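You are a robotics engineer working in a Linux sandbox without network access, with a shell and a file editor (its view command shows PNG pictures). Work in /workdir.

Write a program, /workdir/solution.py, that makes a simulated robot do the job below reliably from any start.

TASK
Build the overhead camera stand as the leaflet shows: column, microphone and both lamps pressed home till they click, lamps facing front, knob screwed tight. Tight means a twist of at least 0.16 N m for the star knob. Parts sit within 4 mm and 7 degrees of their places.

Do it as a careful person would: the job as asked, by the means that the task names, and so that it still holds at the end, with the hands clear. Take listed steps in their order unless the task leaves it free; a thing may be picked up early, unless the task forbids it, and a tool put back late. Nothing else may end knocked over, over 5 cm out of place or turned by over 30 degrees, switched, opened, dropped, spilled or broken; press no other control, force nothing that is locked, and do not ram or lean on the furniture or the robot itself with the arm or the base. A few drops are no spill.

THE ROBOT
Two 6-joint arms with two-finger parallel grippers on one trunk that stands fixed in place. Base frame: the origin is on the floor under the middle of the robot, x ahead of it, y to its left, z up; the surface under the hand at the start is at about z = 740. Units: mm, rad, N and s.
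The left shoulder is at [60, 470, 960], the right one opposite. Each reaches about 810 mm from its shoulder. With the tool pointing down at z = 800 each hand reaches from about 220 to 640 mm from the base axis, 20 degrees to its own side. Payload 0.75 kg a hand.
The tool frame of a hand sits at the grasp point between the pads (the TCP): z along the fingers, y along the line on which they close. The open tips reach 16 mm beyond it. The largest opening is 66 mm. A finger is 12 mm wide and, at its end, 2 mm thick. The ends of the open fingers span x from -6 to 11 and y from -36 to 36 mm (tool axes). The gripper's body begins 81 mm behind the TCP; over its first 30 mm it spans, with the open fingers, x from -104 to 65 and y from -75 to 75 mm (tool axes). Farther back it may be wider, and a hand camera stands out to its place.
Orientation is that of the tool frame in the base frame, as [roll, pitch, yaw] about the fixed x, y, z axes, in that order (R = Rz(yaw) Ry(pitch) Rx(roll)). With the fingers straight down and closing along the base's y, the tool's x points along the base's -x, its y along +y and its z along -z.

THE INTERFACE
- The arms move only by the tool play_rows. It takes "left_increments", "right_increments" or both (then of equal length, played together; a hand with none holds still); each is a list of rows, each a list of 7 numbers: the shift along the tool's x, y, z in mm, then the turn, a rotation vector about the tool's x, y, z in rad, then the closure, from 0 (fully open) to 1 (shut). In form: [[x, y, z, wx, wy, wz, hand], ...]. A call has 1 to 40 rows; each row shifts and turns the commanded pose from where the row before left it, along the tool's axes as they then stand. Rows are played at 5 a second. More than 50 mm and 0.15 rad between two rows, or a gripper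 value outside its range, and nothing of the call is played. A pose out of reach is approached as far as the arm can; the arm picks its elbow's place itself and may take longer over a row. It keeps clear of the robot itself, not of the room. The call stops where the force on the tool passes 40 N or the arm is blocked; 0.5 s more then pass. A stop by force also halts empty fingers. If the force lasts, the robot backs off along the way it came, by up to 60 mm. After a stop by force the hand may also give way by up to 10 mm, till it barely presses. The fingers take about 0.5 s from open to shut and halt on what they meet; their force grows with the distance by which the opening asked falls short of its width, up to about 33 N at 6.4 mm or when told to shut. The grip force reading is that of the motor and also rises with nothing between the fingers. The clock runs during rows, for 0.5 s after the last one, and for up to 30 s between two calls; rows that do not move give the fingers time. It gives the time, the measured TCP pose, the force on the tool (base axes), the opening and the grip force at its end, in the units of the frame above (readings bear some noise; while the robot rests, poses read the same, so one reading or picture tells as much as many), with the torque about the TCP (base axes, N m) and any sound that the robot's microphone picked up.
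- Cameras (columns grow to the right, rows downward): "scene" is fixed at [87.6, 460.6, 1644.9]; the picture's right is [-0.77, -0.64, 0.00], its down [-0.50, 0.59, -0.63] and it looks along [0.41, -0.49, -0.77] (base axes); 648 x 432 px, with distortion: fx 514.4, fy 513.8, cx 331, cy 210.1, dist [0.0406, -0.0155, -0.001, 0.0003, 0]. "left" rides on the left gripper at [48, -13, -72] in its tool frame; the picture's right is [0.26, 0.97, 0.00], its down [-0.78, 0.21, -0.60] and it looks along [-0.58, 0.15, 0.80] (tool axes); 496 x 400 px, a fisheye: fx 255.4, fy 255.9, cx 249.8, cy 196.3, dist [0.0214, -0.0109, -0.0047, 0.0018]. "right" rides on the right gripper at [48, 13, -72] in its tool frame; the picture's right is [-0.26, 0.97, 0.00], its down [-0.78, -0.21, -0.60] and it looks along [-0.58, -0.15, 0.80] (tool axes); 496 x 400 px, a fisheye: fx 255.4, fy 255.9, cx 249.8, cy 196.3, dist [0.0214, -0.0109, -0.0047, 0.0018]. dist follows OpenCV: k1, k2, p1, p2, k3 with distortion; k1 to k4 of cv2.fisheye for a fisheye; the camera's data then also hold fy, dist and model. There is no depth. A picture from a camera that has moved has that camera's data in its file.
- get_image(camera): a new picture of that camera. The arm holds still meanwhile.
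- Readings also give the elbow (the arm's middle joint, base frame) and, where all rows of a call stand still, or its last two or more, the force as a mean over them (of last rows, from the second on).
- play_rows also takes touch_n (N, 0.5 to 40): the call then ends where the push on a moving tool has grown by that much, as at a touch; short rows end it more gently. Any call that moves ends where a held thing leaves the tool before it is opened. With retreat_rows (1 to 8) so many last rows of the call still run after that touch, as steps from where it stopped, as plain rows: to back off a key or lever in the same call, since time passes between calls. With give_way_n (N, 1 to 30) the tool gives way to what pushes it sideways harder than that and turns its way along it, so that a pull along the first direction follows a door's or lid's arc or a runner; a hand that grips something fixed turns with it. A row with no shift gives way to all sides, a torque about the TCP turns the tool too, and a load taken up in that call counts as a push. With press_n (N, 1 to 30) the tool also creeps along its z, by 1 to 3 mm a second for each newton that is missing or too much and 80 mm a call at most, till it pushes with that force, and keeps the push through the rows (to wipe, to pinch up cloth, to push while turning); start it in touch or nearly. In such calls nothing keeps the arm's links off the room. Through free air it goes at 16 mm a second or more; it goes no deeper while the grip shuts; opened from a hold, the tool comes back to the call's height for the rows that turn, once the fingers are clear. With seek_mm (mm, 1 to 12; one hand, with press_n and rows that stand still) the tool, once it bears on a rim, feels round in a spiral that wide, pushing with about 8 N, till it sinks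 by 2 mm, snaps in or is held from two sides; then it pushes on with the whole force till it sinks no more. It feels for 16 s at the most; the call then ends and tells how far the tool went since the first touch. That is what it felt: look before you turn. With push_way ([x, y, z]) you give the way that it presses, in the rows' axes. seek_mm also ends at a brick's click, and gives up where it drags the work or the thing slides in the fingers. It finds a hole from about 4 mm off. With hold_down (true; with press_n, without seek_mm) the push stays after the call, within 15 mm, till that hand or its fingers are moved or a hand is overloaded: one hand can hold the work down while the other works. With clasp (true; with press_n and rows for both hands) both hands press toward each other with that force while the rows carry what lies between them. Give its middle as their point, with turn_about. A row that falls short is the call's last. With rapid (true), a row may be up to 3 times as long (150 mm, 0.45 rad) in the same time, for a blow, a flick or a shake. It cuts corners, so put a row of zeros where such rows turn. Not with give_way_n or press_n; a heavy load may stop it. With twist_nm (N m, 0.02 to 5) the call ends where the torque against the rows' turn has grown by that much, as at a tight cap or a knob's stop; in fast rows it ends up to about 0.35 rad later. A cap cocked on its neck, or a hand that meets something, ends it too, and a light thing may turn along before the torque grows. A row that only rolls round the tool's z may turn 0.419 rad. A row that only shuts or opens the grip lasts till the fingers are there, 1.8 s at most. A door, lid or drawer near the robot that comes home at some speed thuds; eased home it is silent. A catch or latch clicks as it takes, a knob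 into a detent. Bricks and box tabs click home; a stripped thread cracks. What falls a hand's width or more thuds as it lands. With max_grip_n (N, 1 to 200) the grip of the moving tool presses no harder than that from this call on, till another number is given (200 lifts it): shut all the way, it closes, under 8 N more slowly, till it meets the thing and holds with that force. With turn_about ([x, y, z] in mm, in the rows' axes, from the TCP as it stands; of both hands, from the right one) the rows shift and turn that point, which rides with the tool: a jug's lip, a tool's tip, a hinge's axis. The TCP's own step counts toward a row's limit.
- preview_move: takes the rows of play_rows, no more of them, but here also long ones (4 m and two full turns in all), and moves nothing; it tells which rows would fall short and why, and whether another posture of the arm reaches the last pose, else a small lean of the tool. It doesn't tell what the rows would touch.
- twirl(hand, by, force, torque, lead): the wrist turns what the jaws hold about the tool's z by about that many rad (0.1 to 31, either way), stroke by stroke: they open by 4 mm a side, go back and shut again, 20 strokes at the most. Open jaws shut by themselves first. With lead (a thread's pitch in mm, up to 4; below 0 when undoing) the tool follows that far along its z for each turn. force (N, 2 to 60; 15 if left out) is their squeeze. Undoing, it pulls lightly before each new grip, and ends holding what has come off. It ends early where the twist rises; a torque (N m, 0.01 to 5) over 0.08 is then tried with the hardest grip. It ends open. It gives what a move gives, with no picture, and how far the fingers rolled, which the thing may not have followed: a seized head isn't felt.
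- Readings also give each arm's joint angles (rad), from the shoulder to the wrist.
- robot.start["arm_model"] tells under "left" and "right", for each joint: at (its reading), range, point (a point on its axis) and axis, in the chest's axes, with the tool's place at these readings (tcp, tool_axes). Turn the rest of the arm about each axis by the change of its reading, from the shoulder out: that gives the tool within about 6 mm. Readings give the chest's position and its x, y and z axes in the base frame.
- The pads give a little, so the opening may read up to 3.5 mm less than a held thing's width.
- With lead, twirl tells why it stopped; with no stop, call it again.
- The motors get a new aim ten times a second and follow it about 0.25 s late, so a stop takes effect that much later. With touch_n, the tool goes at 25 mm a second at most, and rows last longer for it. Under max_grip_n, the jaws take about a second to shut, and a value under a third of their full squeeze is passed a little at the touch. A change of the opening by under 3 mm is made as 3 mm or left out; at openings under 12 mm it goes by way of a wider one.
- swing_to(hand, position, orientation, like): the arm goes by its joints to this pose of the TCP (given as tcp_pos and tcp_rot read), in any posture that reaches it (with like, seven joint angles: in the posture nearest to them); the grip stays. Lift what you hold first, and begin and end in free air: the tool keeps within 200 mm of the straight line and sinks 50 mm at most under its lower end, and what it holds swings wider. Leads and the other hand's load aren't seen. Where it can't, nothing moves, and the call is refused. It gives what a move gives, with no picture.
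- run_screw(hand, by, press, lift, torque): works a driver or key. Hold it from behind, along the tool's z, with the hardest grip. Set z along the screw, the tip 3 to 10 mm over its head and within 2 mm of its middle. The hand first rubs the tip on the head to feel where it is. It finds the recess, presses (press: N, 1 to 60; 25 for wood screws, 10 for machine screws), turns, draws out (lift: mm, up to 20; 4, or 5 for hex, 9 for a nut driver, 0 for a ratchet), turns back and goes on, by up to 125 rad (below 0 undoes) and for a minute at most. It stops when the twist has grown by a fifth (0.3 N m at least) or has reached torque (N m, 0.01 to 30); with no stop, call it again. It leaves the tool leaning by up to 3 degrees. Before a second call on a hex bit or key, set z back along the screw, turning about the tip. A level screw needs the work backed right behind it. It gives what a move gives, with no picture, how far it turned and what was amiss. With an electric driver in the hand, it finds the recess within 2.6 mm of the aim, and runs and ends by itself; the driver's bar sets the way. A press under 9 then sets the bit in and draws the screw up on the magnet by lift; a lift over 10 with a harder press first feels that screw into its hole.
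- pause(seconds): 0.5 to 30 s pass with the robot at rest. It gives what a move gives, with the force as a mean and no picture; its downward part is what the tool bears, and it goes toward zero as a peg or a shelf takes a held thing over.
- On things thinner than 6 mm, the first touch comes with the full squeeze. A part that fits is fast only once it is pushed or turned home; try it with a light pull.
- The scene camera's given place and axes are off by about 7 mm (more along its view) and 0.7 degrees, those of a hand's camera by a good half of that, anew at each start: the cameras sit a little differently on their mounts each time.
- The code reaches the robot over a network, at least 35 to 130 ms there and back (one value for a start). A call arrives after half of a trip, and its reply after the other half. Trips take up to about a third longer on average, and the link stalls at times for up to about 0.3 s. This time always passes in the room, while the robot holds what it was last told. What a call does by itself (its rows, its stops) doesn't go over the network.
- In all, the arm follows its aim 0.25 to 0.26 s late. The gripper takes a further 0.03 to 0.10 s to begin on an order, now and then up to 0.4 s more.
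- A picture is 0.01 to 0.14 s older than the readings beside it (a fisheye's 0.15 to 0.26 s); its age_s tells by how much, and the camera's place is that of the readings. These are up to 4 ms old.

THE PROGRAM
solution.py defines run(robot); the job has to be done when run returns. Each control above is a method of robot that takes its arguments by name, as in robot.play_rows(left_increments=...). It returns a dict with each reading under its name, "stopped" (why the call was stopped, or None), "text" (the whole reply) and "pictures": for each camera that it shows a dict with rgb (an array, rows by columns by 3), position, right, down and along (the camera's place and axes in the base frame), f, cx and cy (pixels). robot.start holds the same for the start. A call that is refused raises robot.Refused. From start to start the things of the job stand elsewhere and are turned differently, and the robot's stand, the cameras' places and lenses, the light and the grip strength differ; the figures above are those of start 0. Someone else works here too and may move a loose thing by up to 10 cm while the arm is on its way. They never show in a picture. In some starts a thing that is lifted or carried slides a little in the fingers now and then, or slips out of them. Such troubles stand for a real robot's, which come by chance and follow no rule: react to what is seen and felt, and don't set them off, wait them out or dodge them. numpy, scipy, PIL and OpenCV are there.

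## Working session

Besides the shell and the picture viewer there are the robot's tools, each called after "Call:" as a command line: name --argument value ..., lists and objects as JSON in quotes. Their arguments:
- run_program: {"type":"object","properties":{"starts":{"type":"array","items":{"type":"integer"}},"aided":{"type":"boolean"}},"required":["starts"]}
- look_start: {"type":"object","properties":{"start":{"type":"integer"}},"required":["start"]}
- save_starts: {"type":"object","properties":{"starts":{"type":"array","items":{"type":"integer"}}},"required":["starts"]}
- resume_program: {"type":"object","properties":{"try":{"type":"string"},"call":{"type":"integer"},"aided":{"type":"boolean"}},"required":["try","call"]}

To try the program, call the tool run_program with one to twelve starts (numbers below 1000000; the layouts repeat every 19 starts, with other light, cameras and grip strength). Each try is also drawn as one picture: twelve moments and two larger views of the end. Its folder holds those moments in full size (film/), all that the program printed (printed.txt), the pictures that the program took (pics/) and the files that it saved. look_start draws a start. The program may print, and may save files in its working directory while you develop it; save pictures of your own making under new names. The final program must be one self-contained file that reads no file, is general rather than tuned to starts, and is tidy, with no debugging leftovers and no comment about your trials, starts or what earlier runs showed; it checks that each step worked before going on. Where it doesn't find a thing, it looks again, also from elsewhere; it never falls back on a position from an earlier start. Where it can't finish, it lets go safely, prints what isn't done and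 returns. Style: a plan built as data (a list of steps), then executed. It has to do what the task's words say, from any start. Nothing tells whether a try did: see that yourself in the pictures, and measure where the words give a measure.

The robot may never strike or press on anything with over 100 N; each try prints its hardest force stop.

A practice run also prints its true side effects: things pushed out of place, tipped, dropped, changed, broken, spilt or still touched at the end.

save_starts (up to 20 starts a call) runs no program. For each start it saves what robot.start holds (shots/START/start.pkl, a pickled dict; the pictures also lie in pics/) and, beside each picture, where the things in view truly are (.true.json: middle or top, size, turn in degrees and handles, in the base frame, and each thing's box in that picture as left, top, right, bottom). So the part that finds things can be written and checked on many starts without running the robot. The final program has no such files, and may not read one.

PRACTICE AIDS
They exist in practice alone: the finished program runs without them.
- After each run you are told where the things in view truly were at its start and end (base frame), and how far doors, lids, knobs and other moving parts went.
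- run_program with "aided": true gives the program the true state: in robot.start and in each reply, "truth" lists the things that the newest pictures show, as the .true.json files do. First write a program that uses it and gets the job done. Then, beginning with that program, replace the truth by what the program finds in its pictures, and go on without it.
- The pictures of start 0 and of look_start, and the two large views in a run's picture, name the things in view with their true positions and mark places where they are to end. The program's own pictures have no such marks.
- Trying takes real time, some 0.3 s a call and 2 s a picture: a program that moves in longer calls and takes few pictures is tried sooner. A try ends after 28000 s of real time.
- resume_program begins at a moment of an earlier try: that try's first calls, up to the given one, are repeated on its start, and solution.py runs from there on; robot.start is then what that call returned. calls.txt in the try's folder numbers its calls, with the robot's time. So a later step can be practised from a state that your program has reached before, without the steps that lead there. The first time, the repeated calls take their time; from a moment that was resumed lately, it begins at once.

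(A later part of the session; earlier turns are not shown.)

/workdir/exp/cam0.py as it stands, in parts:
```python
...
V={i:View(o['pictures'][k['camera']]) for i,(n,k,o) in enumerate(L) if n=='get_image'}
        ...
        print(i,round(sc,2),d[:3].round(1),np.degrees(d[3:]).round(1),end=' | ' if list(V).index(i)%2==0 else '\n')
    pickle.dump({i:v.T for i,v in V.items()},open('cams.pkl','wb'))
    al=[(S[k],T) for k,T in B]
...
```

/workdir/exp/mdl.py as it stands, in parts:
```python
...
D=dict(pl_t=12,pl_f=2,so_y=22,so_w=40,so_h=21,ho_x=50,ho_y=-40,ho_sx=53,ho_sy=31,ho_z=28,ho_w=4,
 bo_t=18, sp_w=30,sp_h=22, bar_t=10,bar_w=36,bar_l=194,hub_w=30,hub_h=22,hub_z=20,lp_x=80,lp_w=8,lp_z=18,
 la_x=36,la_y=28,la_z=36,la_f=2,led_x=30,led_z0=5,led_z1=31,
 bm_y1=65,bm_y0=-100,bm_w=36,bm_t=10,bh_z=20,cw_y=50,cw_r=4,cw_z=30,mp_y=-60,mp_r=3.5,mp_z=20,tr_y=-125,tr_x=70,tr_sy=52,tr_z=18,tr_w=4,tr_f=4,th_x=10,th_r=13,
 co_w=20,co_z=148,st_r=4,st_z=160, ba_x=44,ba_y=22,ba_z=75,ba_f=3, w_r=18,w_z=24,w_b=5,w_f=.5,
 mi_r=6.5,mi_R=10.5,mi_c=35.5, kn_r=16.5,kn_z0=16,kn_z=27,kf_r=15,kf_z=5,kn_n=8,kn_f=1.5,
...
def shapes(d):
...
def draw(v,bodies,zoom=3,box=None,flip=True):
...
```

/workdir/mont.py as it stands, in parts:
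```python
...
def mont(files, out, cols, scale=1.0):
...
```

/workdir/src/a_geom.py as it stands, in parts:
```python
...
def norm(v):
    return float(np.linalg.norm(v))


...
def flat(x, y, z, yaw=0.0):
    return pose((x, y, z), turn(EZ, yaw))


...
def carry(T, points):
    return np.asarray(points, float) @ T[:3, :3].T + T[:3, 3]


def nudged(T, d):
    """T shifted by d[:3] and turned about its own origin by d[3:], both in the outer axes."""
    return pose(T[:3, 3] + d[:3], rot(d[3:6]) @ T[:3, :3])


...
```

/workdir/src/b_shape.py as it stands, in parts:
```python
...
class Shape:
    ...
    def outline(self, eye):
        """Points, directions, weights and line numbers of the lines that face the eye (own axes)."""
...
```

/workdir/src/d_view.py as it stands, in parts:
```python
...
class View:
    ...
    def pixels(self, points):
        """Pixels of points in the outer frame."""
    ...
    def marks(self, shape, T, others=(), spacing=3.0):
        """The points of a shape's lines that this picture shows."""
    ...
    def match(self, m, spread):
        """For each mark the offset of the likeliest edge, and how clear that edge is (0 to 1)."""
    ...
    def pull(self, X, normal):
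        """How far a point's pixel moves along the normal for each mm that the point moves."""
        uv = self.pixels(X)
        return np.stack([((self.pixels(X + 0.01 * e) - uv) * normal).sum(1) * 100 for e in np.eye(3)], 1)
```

View /workdir/tmp/a.png

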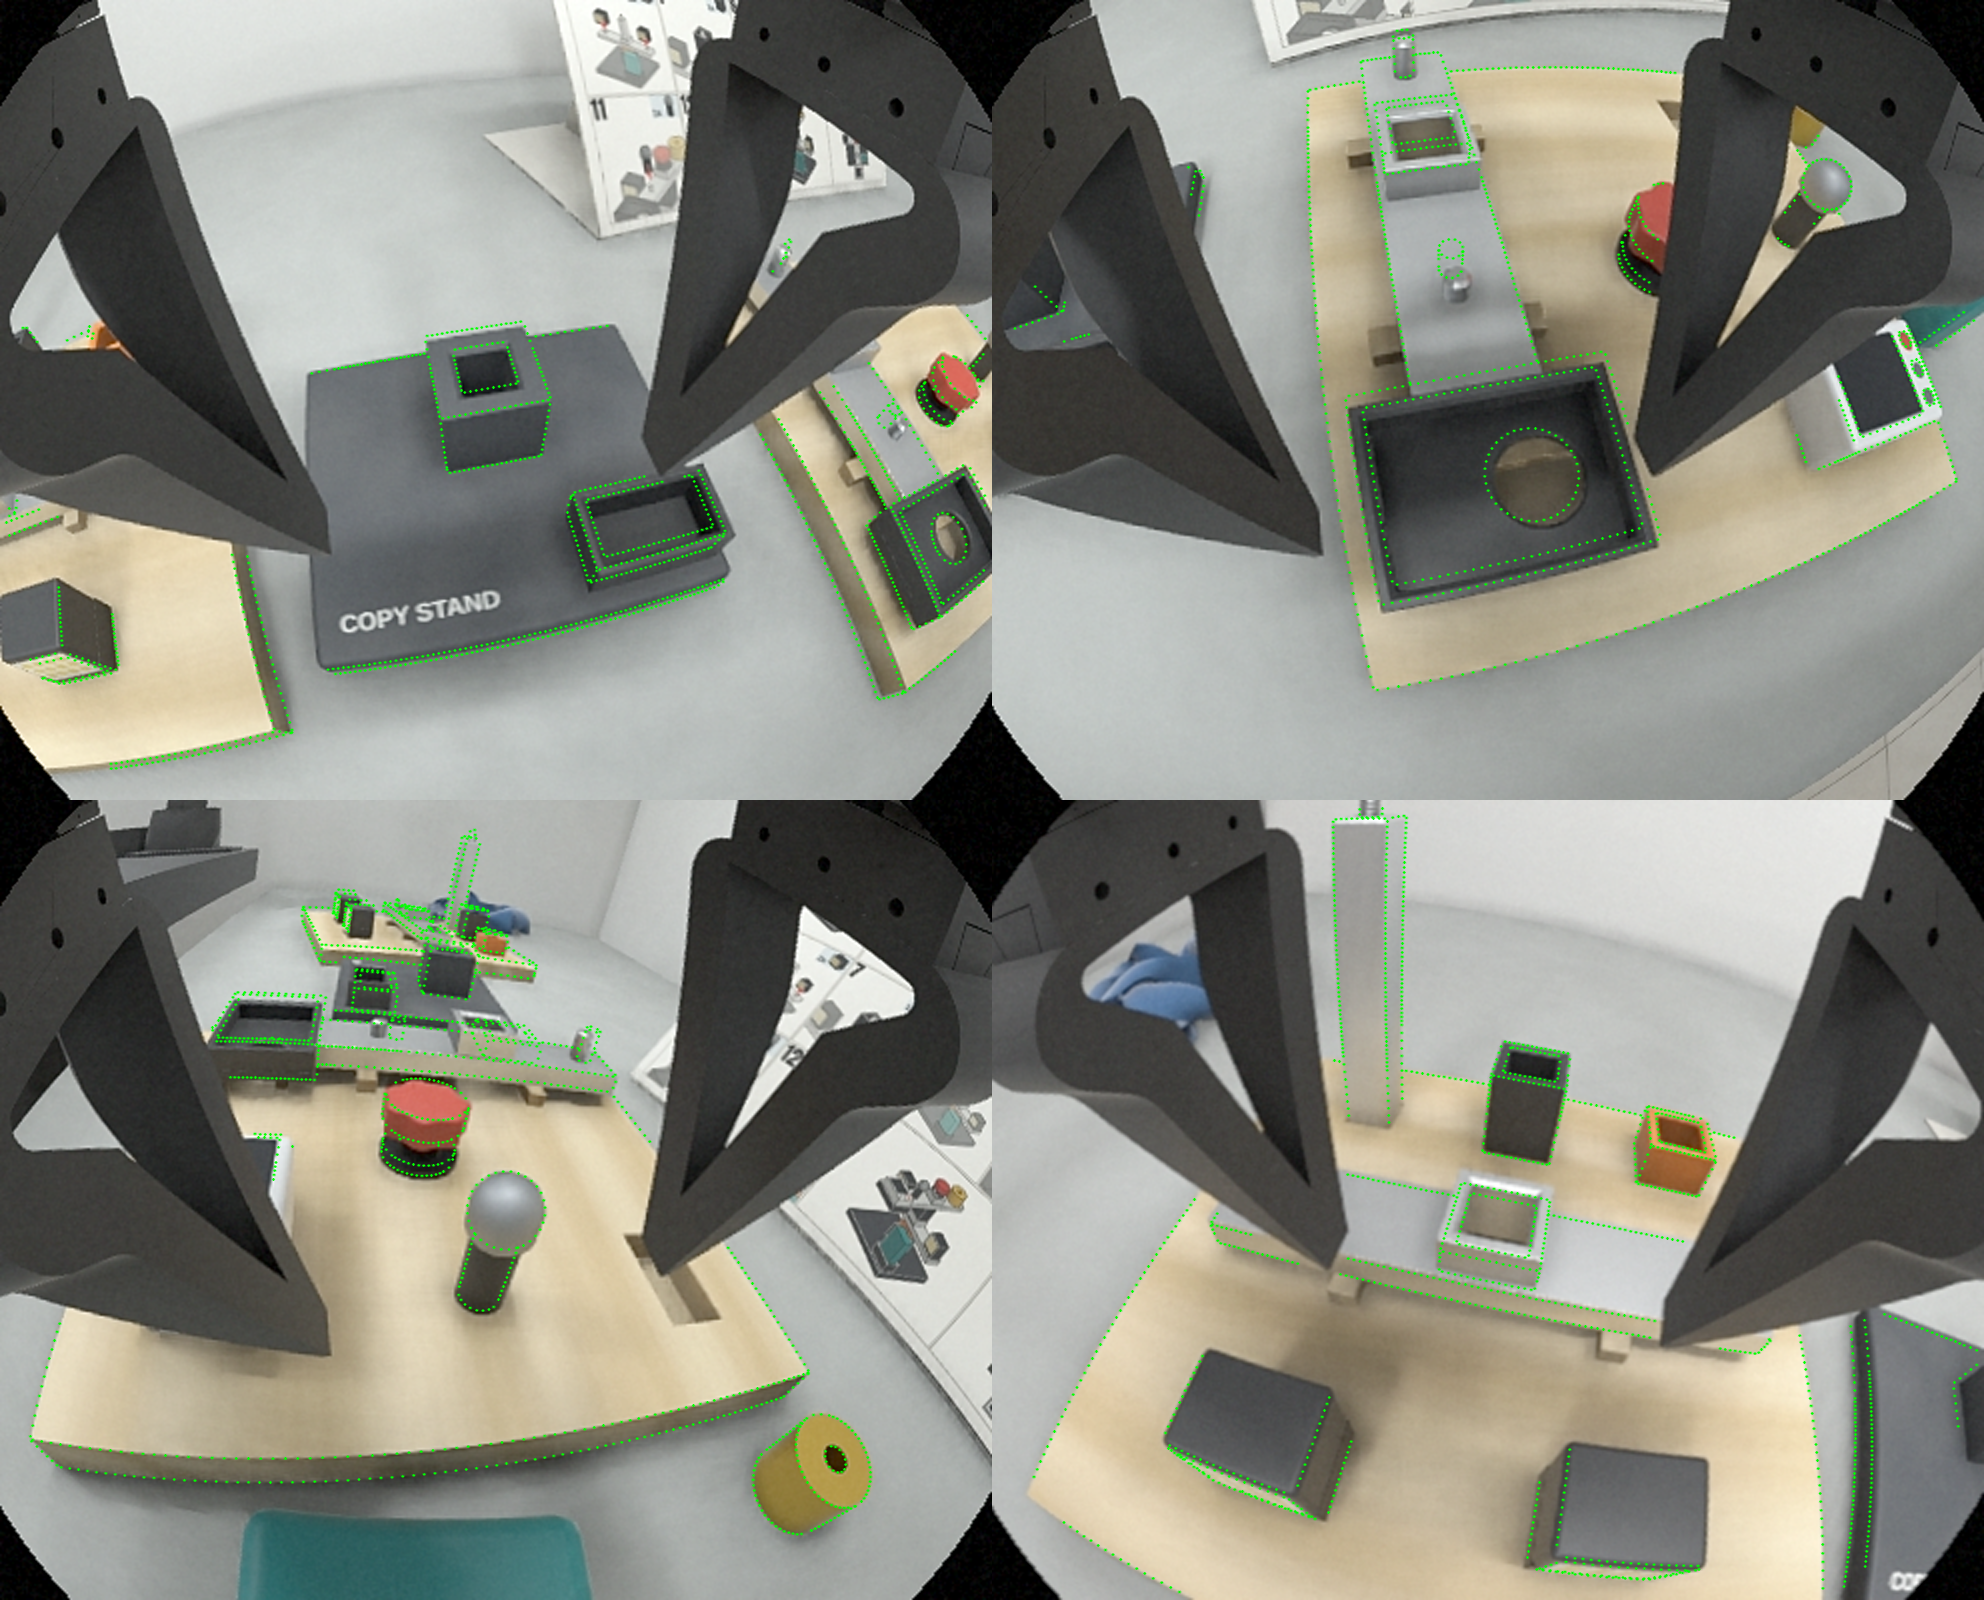

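```bash
cd /workdir/exp; cat > ba.py <<'E'
from cam0 import *
import os
C=pickle.load(open('cams.pkl','rb'))
for i in(243,158,40,68): V.pop(i)
for i in V: V[i].T=C[i]
D.update(bm_y1=71,bm_y0=-97,cw_y=53,mp_y=-62,tr_y=-121,bh_z=20,ho_x=52,ho_y=-42,ho_sx=55,ho_sy=33,ho_w=3.5,tr_w=3)
for b in B:
    if b[0]=='boom': b[1]=b[1]@flat(0,-6,0)
B0=[T.copy() for k,T in B]
keys=[k for k in D if k not in('bo_t',)]; D0=dict(D)
if os.path.exists('ba.pkl') and len(sys.argv)>1:
    d,B,C=pickle.load(open('ba.pkl','rb')); D.update(d); D.update(eval(sys.argv[1]))
    for i in V: V[i].T=C[i]
nv=len(V); nb=len(B); N=6*nv+3*nb+len(keys)
for sp in ([6,5,4,3,2.5,2,1.5,1.5,1.2,1.2] if len(sys.argv)<2 else [2,1.5,1.5,1.2,1.2]):
    S=shapes(D); SP={}
    for k in keys:
        s2=shapes({**D,k:D[k]+1e-4})
        for n in S:
            a,b=S[n].outline(np.array([99.,77,200]))[0],s2[n].outline(np.array([99.,77,200]))[0]
            if a.shape==b.shape and np.abs(a-b).max()>1e-7: SP.setdefault(n,[]).append((keys.index(k),s2[n]))
    H=np.zeros((N,N)); g=np.zeros(N); bodies=[(S[k],T) for k,T in B]; sc=n=0
    for a,v in enumerate(V.values()):
        for i,(s,T) in enumerate(bodies):
            if norm(T[:3,3]-v.T[:3,3])>380: continue
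            m=v.marks(s,T,bodies[:i]+bodies[i+1:])
            if len(m['uv'])<3: continue
            r,c=v.match(m,sp); X=carry(T,m['local']); p=v.pull(X,m['normal'])
            eye=carry(inv(T),v.T[:3,3]); cols=list(range(6*a,6*a+6))+list(range(6*nv+3*i,6*nv+3*i+3))
            J=[-np.c_[p,np.cross(X-v.T[:3,3],p)],p[:,:2],np.cross(X-T[:3,3],p)[:,2:]]
            for j,s2 in SP.get(B[i][0],[]):
                J.append((((s2.outline(eye)[0][m['index']]-m['local'])@T[:3,:3].T*1e4)*p).sum(1)[:,None]); cols.append(6*nv+3*nb+j)
            J=np.hstack(J); w=m['weight']*c/(1+(r/(.5*sp))**2)
            H[np.ix_(cols,cols)]+=J.T@(J*w[:,None]); g[cols]+=J.T@(w*r); sc+=(m['weight']*c/(1+r*r)).sum(); n+=m['weight'].sum()
    H+=np.diag([1e-2,1e-2,1e-2,100,100,100]*nv+[0]*(N-6*nv))
    for i in range(nb):
        w=np.array([30,30,30*57**2.]) if B[i][0]!='boom' else np.array([.1,30,30*57**2.]); j=np.arange(3)+6*nv+3*i; H[j,j]+=w; g[j]+=w*gap(B0[i],B[i][1])[[0,1,5]]
    for j,k in enumerate(keys): H[N-len(keys)+j,N-len(keys)+j]+=.5; g[N-len(keys)+j]+=.2*(D0[k]-D[k])
    x=np.linalg.solve(H,g)
    for a,v in enumerate(V.values()): v.T=nudged(v.T,x[6*a:6*a+6])
    for i in range(nb): d=x[6*nv+3*i:][:3]; B[i][1]=nudged(B[i][1],np.array([d[0],d[1],0,0,0,d[2]]))
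    for j,k in enumerate(keys): D[k]=max(D[k]+x[N-len(keys)+j],.01) if k.endswith('_f') else D[k]+x[N-len(keys)+j]
    print(round(sc/n,3),end=' ',flush=True)
print({k:round(float(v),1) for k,v in D.items()})
print([(B[i][0],gap(B[i][1],B0[i])[:2].round(1).tolist()) for i in range(nb)])
pickle.dump((D,B,{i:v.T for i,v in V.items()}),open('ba.pkl','wb'))
E
cat > show.py <<'E'
from cam0 import *
def show(items,out='../tmp/a.png',cols=4,px=480,S=None):
    D2,B,C=pickle.load(open('ba.pkl','rb')); S=S or shapes(D2); al=[(S[k],T) for k,T in B]; ims=[]
    for i,k,p,r in items:
        v=V[i]; v.T=C[i]; Ts=[T for n,T in B if n==k]; T=min(Ts,key=lambda T:norm(T[:3,3]-v.T[:3,3])); X=carry(T,p); u=v.pixels(X); rp=r*255/norm(X-v.T[:3,3])
        ims.append(draw(v,al,px/2/rp,(u[0],u[1],rp))[:px,:px])
    mont(ims,out,cols)
if __name__=='__main__': show(eval(sys.argv[1]))
E
time python3 ba.py; python3 show.py "[(28,'base',(50,-40,25),45),(28,'base',(0,20,45),35),(57,'boom',(0,0,15),30),(68,'boom',(0,30,15),45),(51,'boom',(0,-120,10),50),(62,'boom',(0,-60,15),25),(188,'bar',(0,0,15),28),(213,'bar',(80,0,15),25),(173,'lamp',(0,0,18),30),(233,'column',(0,0,150),25),(85,'knob',(0,0,14),25),(119,'camera',(0,0,14),45)]"
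```

```text
0.559 0.667 0.717 0.749 0.768 0.784 0.793 0.797 0.801 0.804 {'pl_t': 16.3, 'pl_f': 6.2, 'so_y': 19.8, 'so_w': 39.6, 'so_h': 20.5, 'ho_x': 50.2, 'ho_y': -45.6, 'ho_sx': 56.0, 'ho_sy': 29.5, 'ho_z': 33.4, 'ho_w': 1.8, 'bo_t': 18.0, 'sp_w': 29.5, 'sp_h': 20.7, 'bar_t': 11.9, 'bar_w': 36.2, 'bar_l': 194.0, 'hub_w': 30.0, 'hub_h': 22.2, 'hub_z': 24.2, 'lp_x': 77.9, 'lp_w': 9.2, 'lp_z': 19.7, 'la_x': 35.8, 'la_y': 27.7, 'la_z': 35.9, 'la_f': 1.6, 'led_x': 30.6, 'led_z0': 5.2, 'led_z1': 32.6, 'bm_y1': 78.0, 'bm_y0': -90.8, 'bm_w': 36.2, 'bm_t': 12.0, 'bh_z': 24.9, 'cw_y': 58.2, 'cw_r': 4.8, 'cw_z': 28.4, 'mp_y': -56.5, 'mp_r': 3.5, 'mp_z': 19.9, 'tr_y': -114.1, 'tr_x': 69.8, 'tr_sy': 51.9, 'tr_z': 15.9, 'tr_w': 2.7, 'tr_f': 4.2, 'th_x': 11.7, 'th_r': 12.8, 'co_w': 20.1, 'co_z': 145.9, 'st_r': 1.2, 'st_z': 159.1, 'ba_x': 43.6, 'ba_y': 21.9, 'ba_z': 75.3, 'ba_f': 4.4, 'w_r': 17.8, 'w_z': 23.9, 'w_b': 4.9, 'w_f': 0.0, 'mi_r': 7.7, 'mi_R': 11.2, 'mi_c': 34.3, 'kn_r': 17.2, 'kn_z0': 14.1, 'kn_z': 27.1, 'kf_r': 16.1, 'kf_z': 0.3, 'kn_n': 7.8, 'kn_f': 2.6, 'ca_x': 60.6, 'ca_y': 42.3, 'ca_z': 28.2, 'ca_f': 5.1, 'sc_x': -5.9, 'sc_sx': 40.5, 'sc_sy': 31.8, 'bu_x': 21.9, 'bu_d': 11.5, 'bu_r': 3.3}
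[('base', [-0.1, 0.0]), ('battery', [0.1, 0.1]), ('short', [-0.4, 0.0]), ('bar', [0.1, 0.4]), ('long', [-0.3, -0.3]), ('boom', [-7.0, -0.0]), ('weight', [0.1, 0.1]), ('camera', [-0.0, -0.1]), ('column', [-0.1, -0.0]), ('lamp', [0.5, -0.1]), ('lamp', [-0.0, 0.3]), ('knob', [-0.0, -0.0]), ('mic', [0.0, -0.0]), ('board', [0.1, -0.4]), ('board', [0.1, -0.0])]
real	0m38.219s
user	0m38.034s
sys	0m0.360s
Traceback (most recent call last):
  File "/workdir/exp/show.py", line 8, in <module>
    if __name__=='__main__': show(eval(sys.argv[1]))
                             ~~~~^^^^^^^^^^^^^^^^^^^
  File "/workdir/exp/show.py", line 5, in show
    v=V[i]; v.T=C[i]; Ts=[T for n,T in B if n==k]; T=min(Ts,key=lambda T:norm(T[:3,3]-v.T[:3,3])); X=carry(T,p); u=v.pixels(X); rp=r*255/norm(X-v.T[:3,3])
                ~^^^
KeyError: 68
```

View /workdir/tmp/a.png

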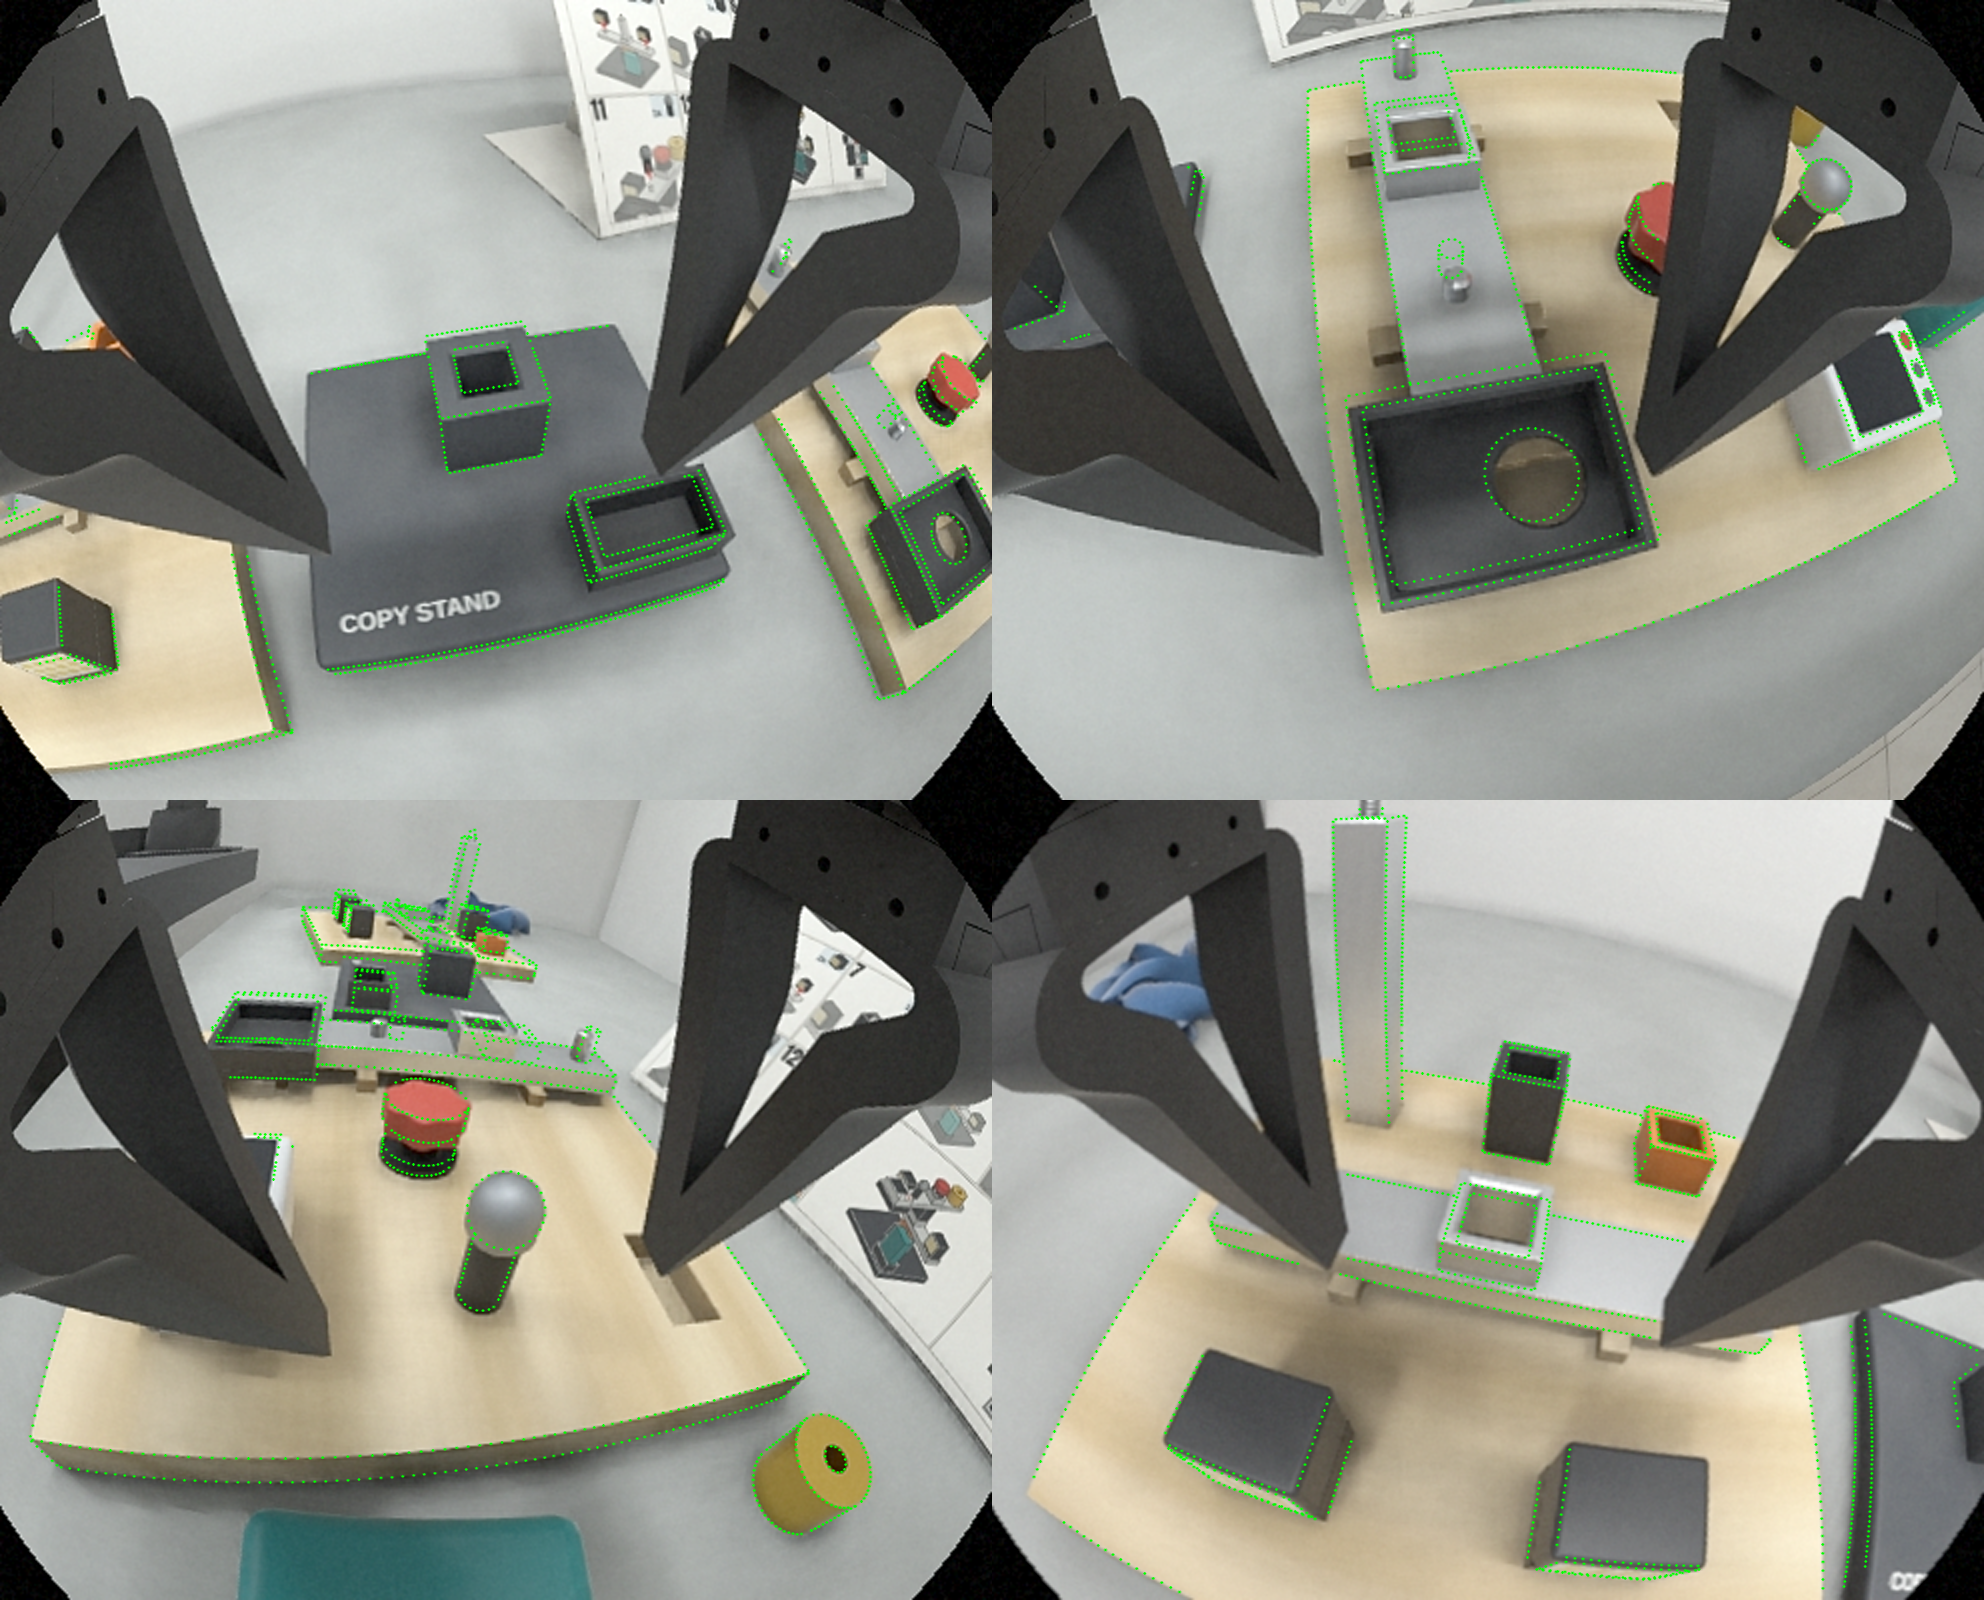

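```bash
cd /workdir/exp; python3 ba.py "dict(pl_t=14,pl_f=3,ho_sx=54,ho_sy=32,ho_w=3.5,ho_z=32,ho_y=-45,hub_z=26,bh_z=26,hub_h=22,st_r=4,kf_z=4,tr_w=3,ba_f=3,ca_f=3)" && python3 show.py "[(28,'base',(50,-40,25),45),(28,'base',(0,20,45),35),(57,'boom',(0,0,15),30),(57,'boom',(0,58,20),20),(51,'boom',(0,-114,10),50),(57,'boom',(0,-56,15),15),(188,'bar',(0,0,15),28),(213,'bar',(78,0,15),22),(173,'lamp',(0,0,18),30),(233,'column',(0,0,150),25),(85,'knob',(0,0,14),25),(119,'camera',(0,0,14),45)]"
```

```text
0.775 0.799 0.804 0.806 0.808 {'pl_t': 16.4, 'pl_f': 6.5, 'so_y': 19.8, 'so_w': 39.6, 'so_h': 20.6, 'ho_x': 49.8, 'ho_y': -45.1, 'ho_sx': 54.5, 'ho_sy': 31.1, 'ho_z': 32.8, 'ho_w': 2.9, 'bo_t': 18.0, 'sp_w': 29.5, 'sp_h': 20.7, 'bar_t': 11.9, 'bar_w': 36.2, 'bar_l': 193.9, 'hub_w': 30.9, 'hub_h': 22.7, 'hub_z': 25.6, 'lp_x': 77.9, 'lp_w': 9.2, 'lp_z': 19.8, 'la_x': 35.7, 'la_y': 27.7, 'la_z': 36.0, 'la_f': 1.7, 'led_x': 30.6, 'led_z0': 5.2, 'led_z1': 32.6, 'bm_y1': 79.2, 'bm_y0': -89.3, 'bm_w': 36.2, 'bm_t': 12.0, 'bh_z': 25.9, 'cw_y': 59.3, 'cw_r': 4.8, 'cw_z': 28.5, 'mp_y': -55.4, 'mp_r': 3.6, 'mp_z': 19.7, 'tr_y': -112.8, 'tr_x': 69.8, 'tr_sy': 52.0, 'tr_z': 15.9, 'tr_w': 2.7, 'tr_f': 4.2, 'th_x': 11.7, 'th_r': 12.8, 'co_w': 20.1, 'co_z': 145.9, 'st_r': 3.3, 'st_z': 159.9, 'ba_x': 43.6, 'ba_y': 21.9, 'ba_z': 75.1, 'ba_f': 4.0, 'w_r': 17.8, 'w_z': 23.9, 'w_b': 4.9, 'w_f': 0.0, 'mi_r': 7.7, 'mi_R': 11.2, 'mi_c': 34.3, 'kn_r': 17.2, 'kn_z0': 14.1, 'kn_z': 27.1, 'kf_r': 16.2, 'kf_z': 3.7, 'kn_n': 8.0, 'kn_f': 2.5, 'ca_x': 60.0, 'ca_y': 42.0, 'ca_z': 28.1, 'ca_f': 2.9, 'sc_x': -6.0, 'sc_sx': 40.5, 'sc_sy': 31.8, 'bu_x': 21.8, 'bu_d': 11.5, 'bu_r': 3.3}
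[('base', [-0.1, 0.1]), ('battery', [0.1, 0.1]), ('short', [-0.4, 0.0]), ('bar', [0.1, 0.4]), ('long', [-0.3, -0.2]), ('boom', [-8.3, -0.1]), ('weight', [0.1, 0.1]), ('camera', [-0.0, -0.1]), ('column', [-0.1, 0.0]), ('lamp', [0.5, -0.1]), ('lamp', [-0.0, 0.3]), ('knob', [0.0, 0.0]), ('mic', [0.0, -0.0]), ('board', [0.1, -0.4]), ('board', [0.0, -0.0])]
```

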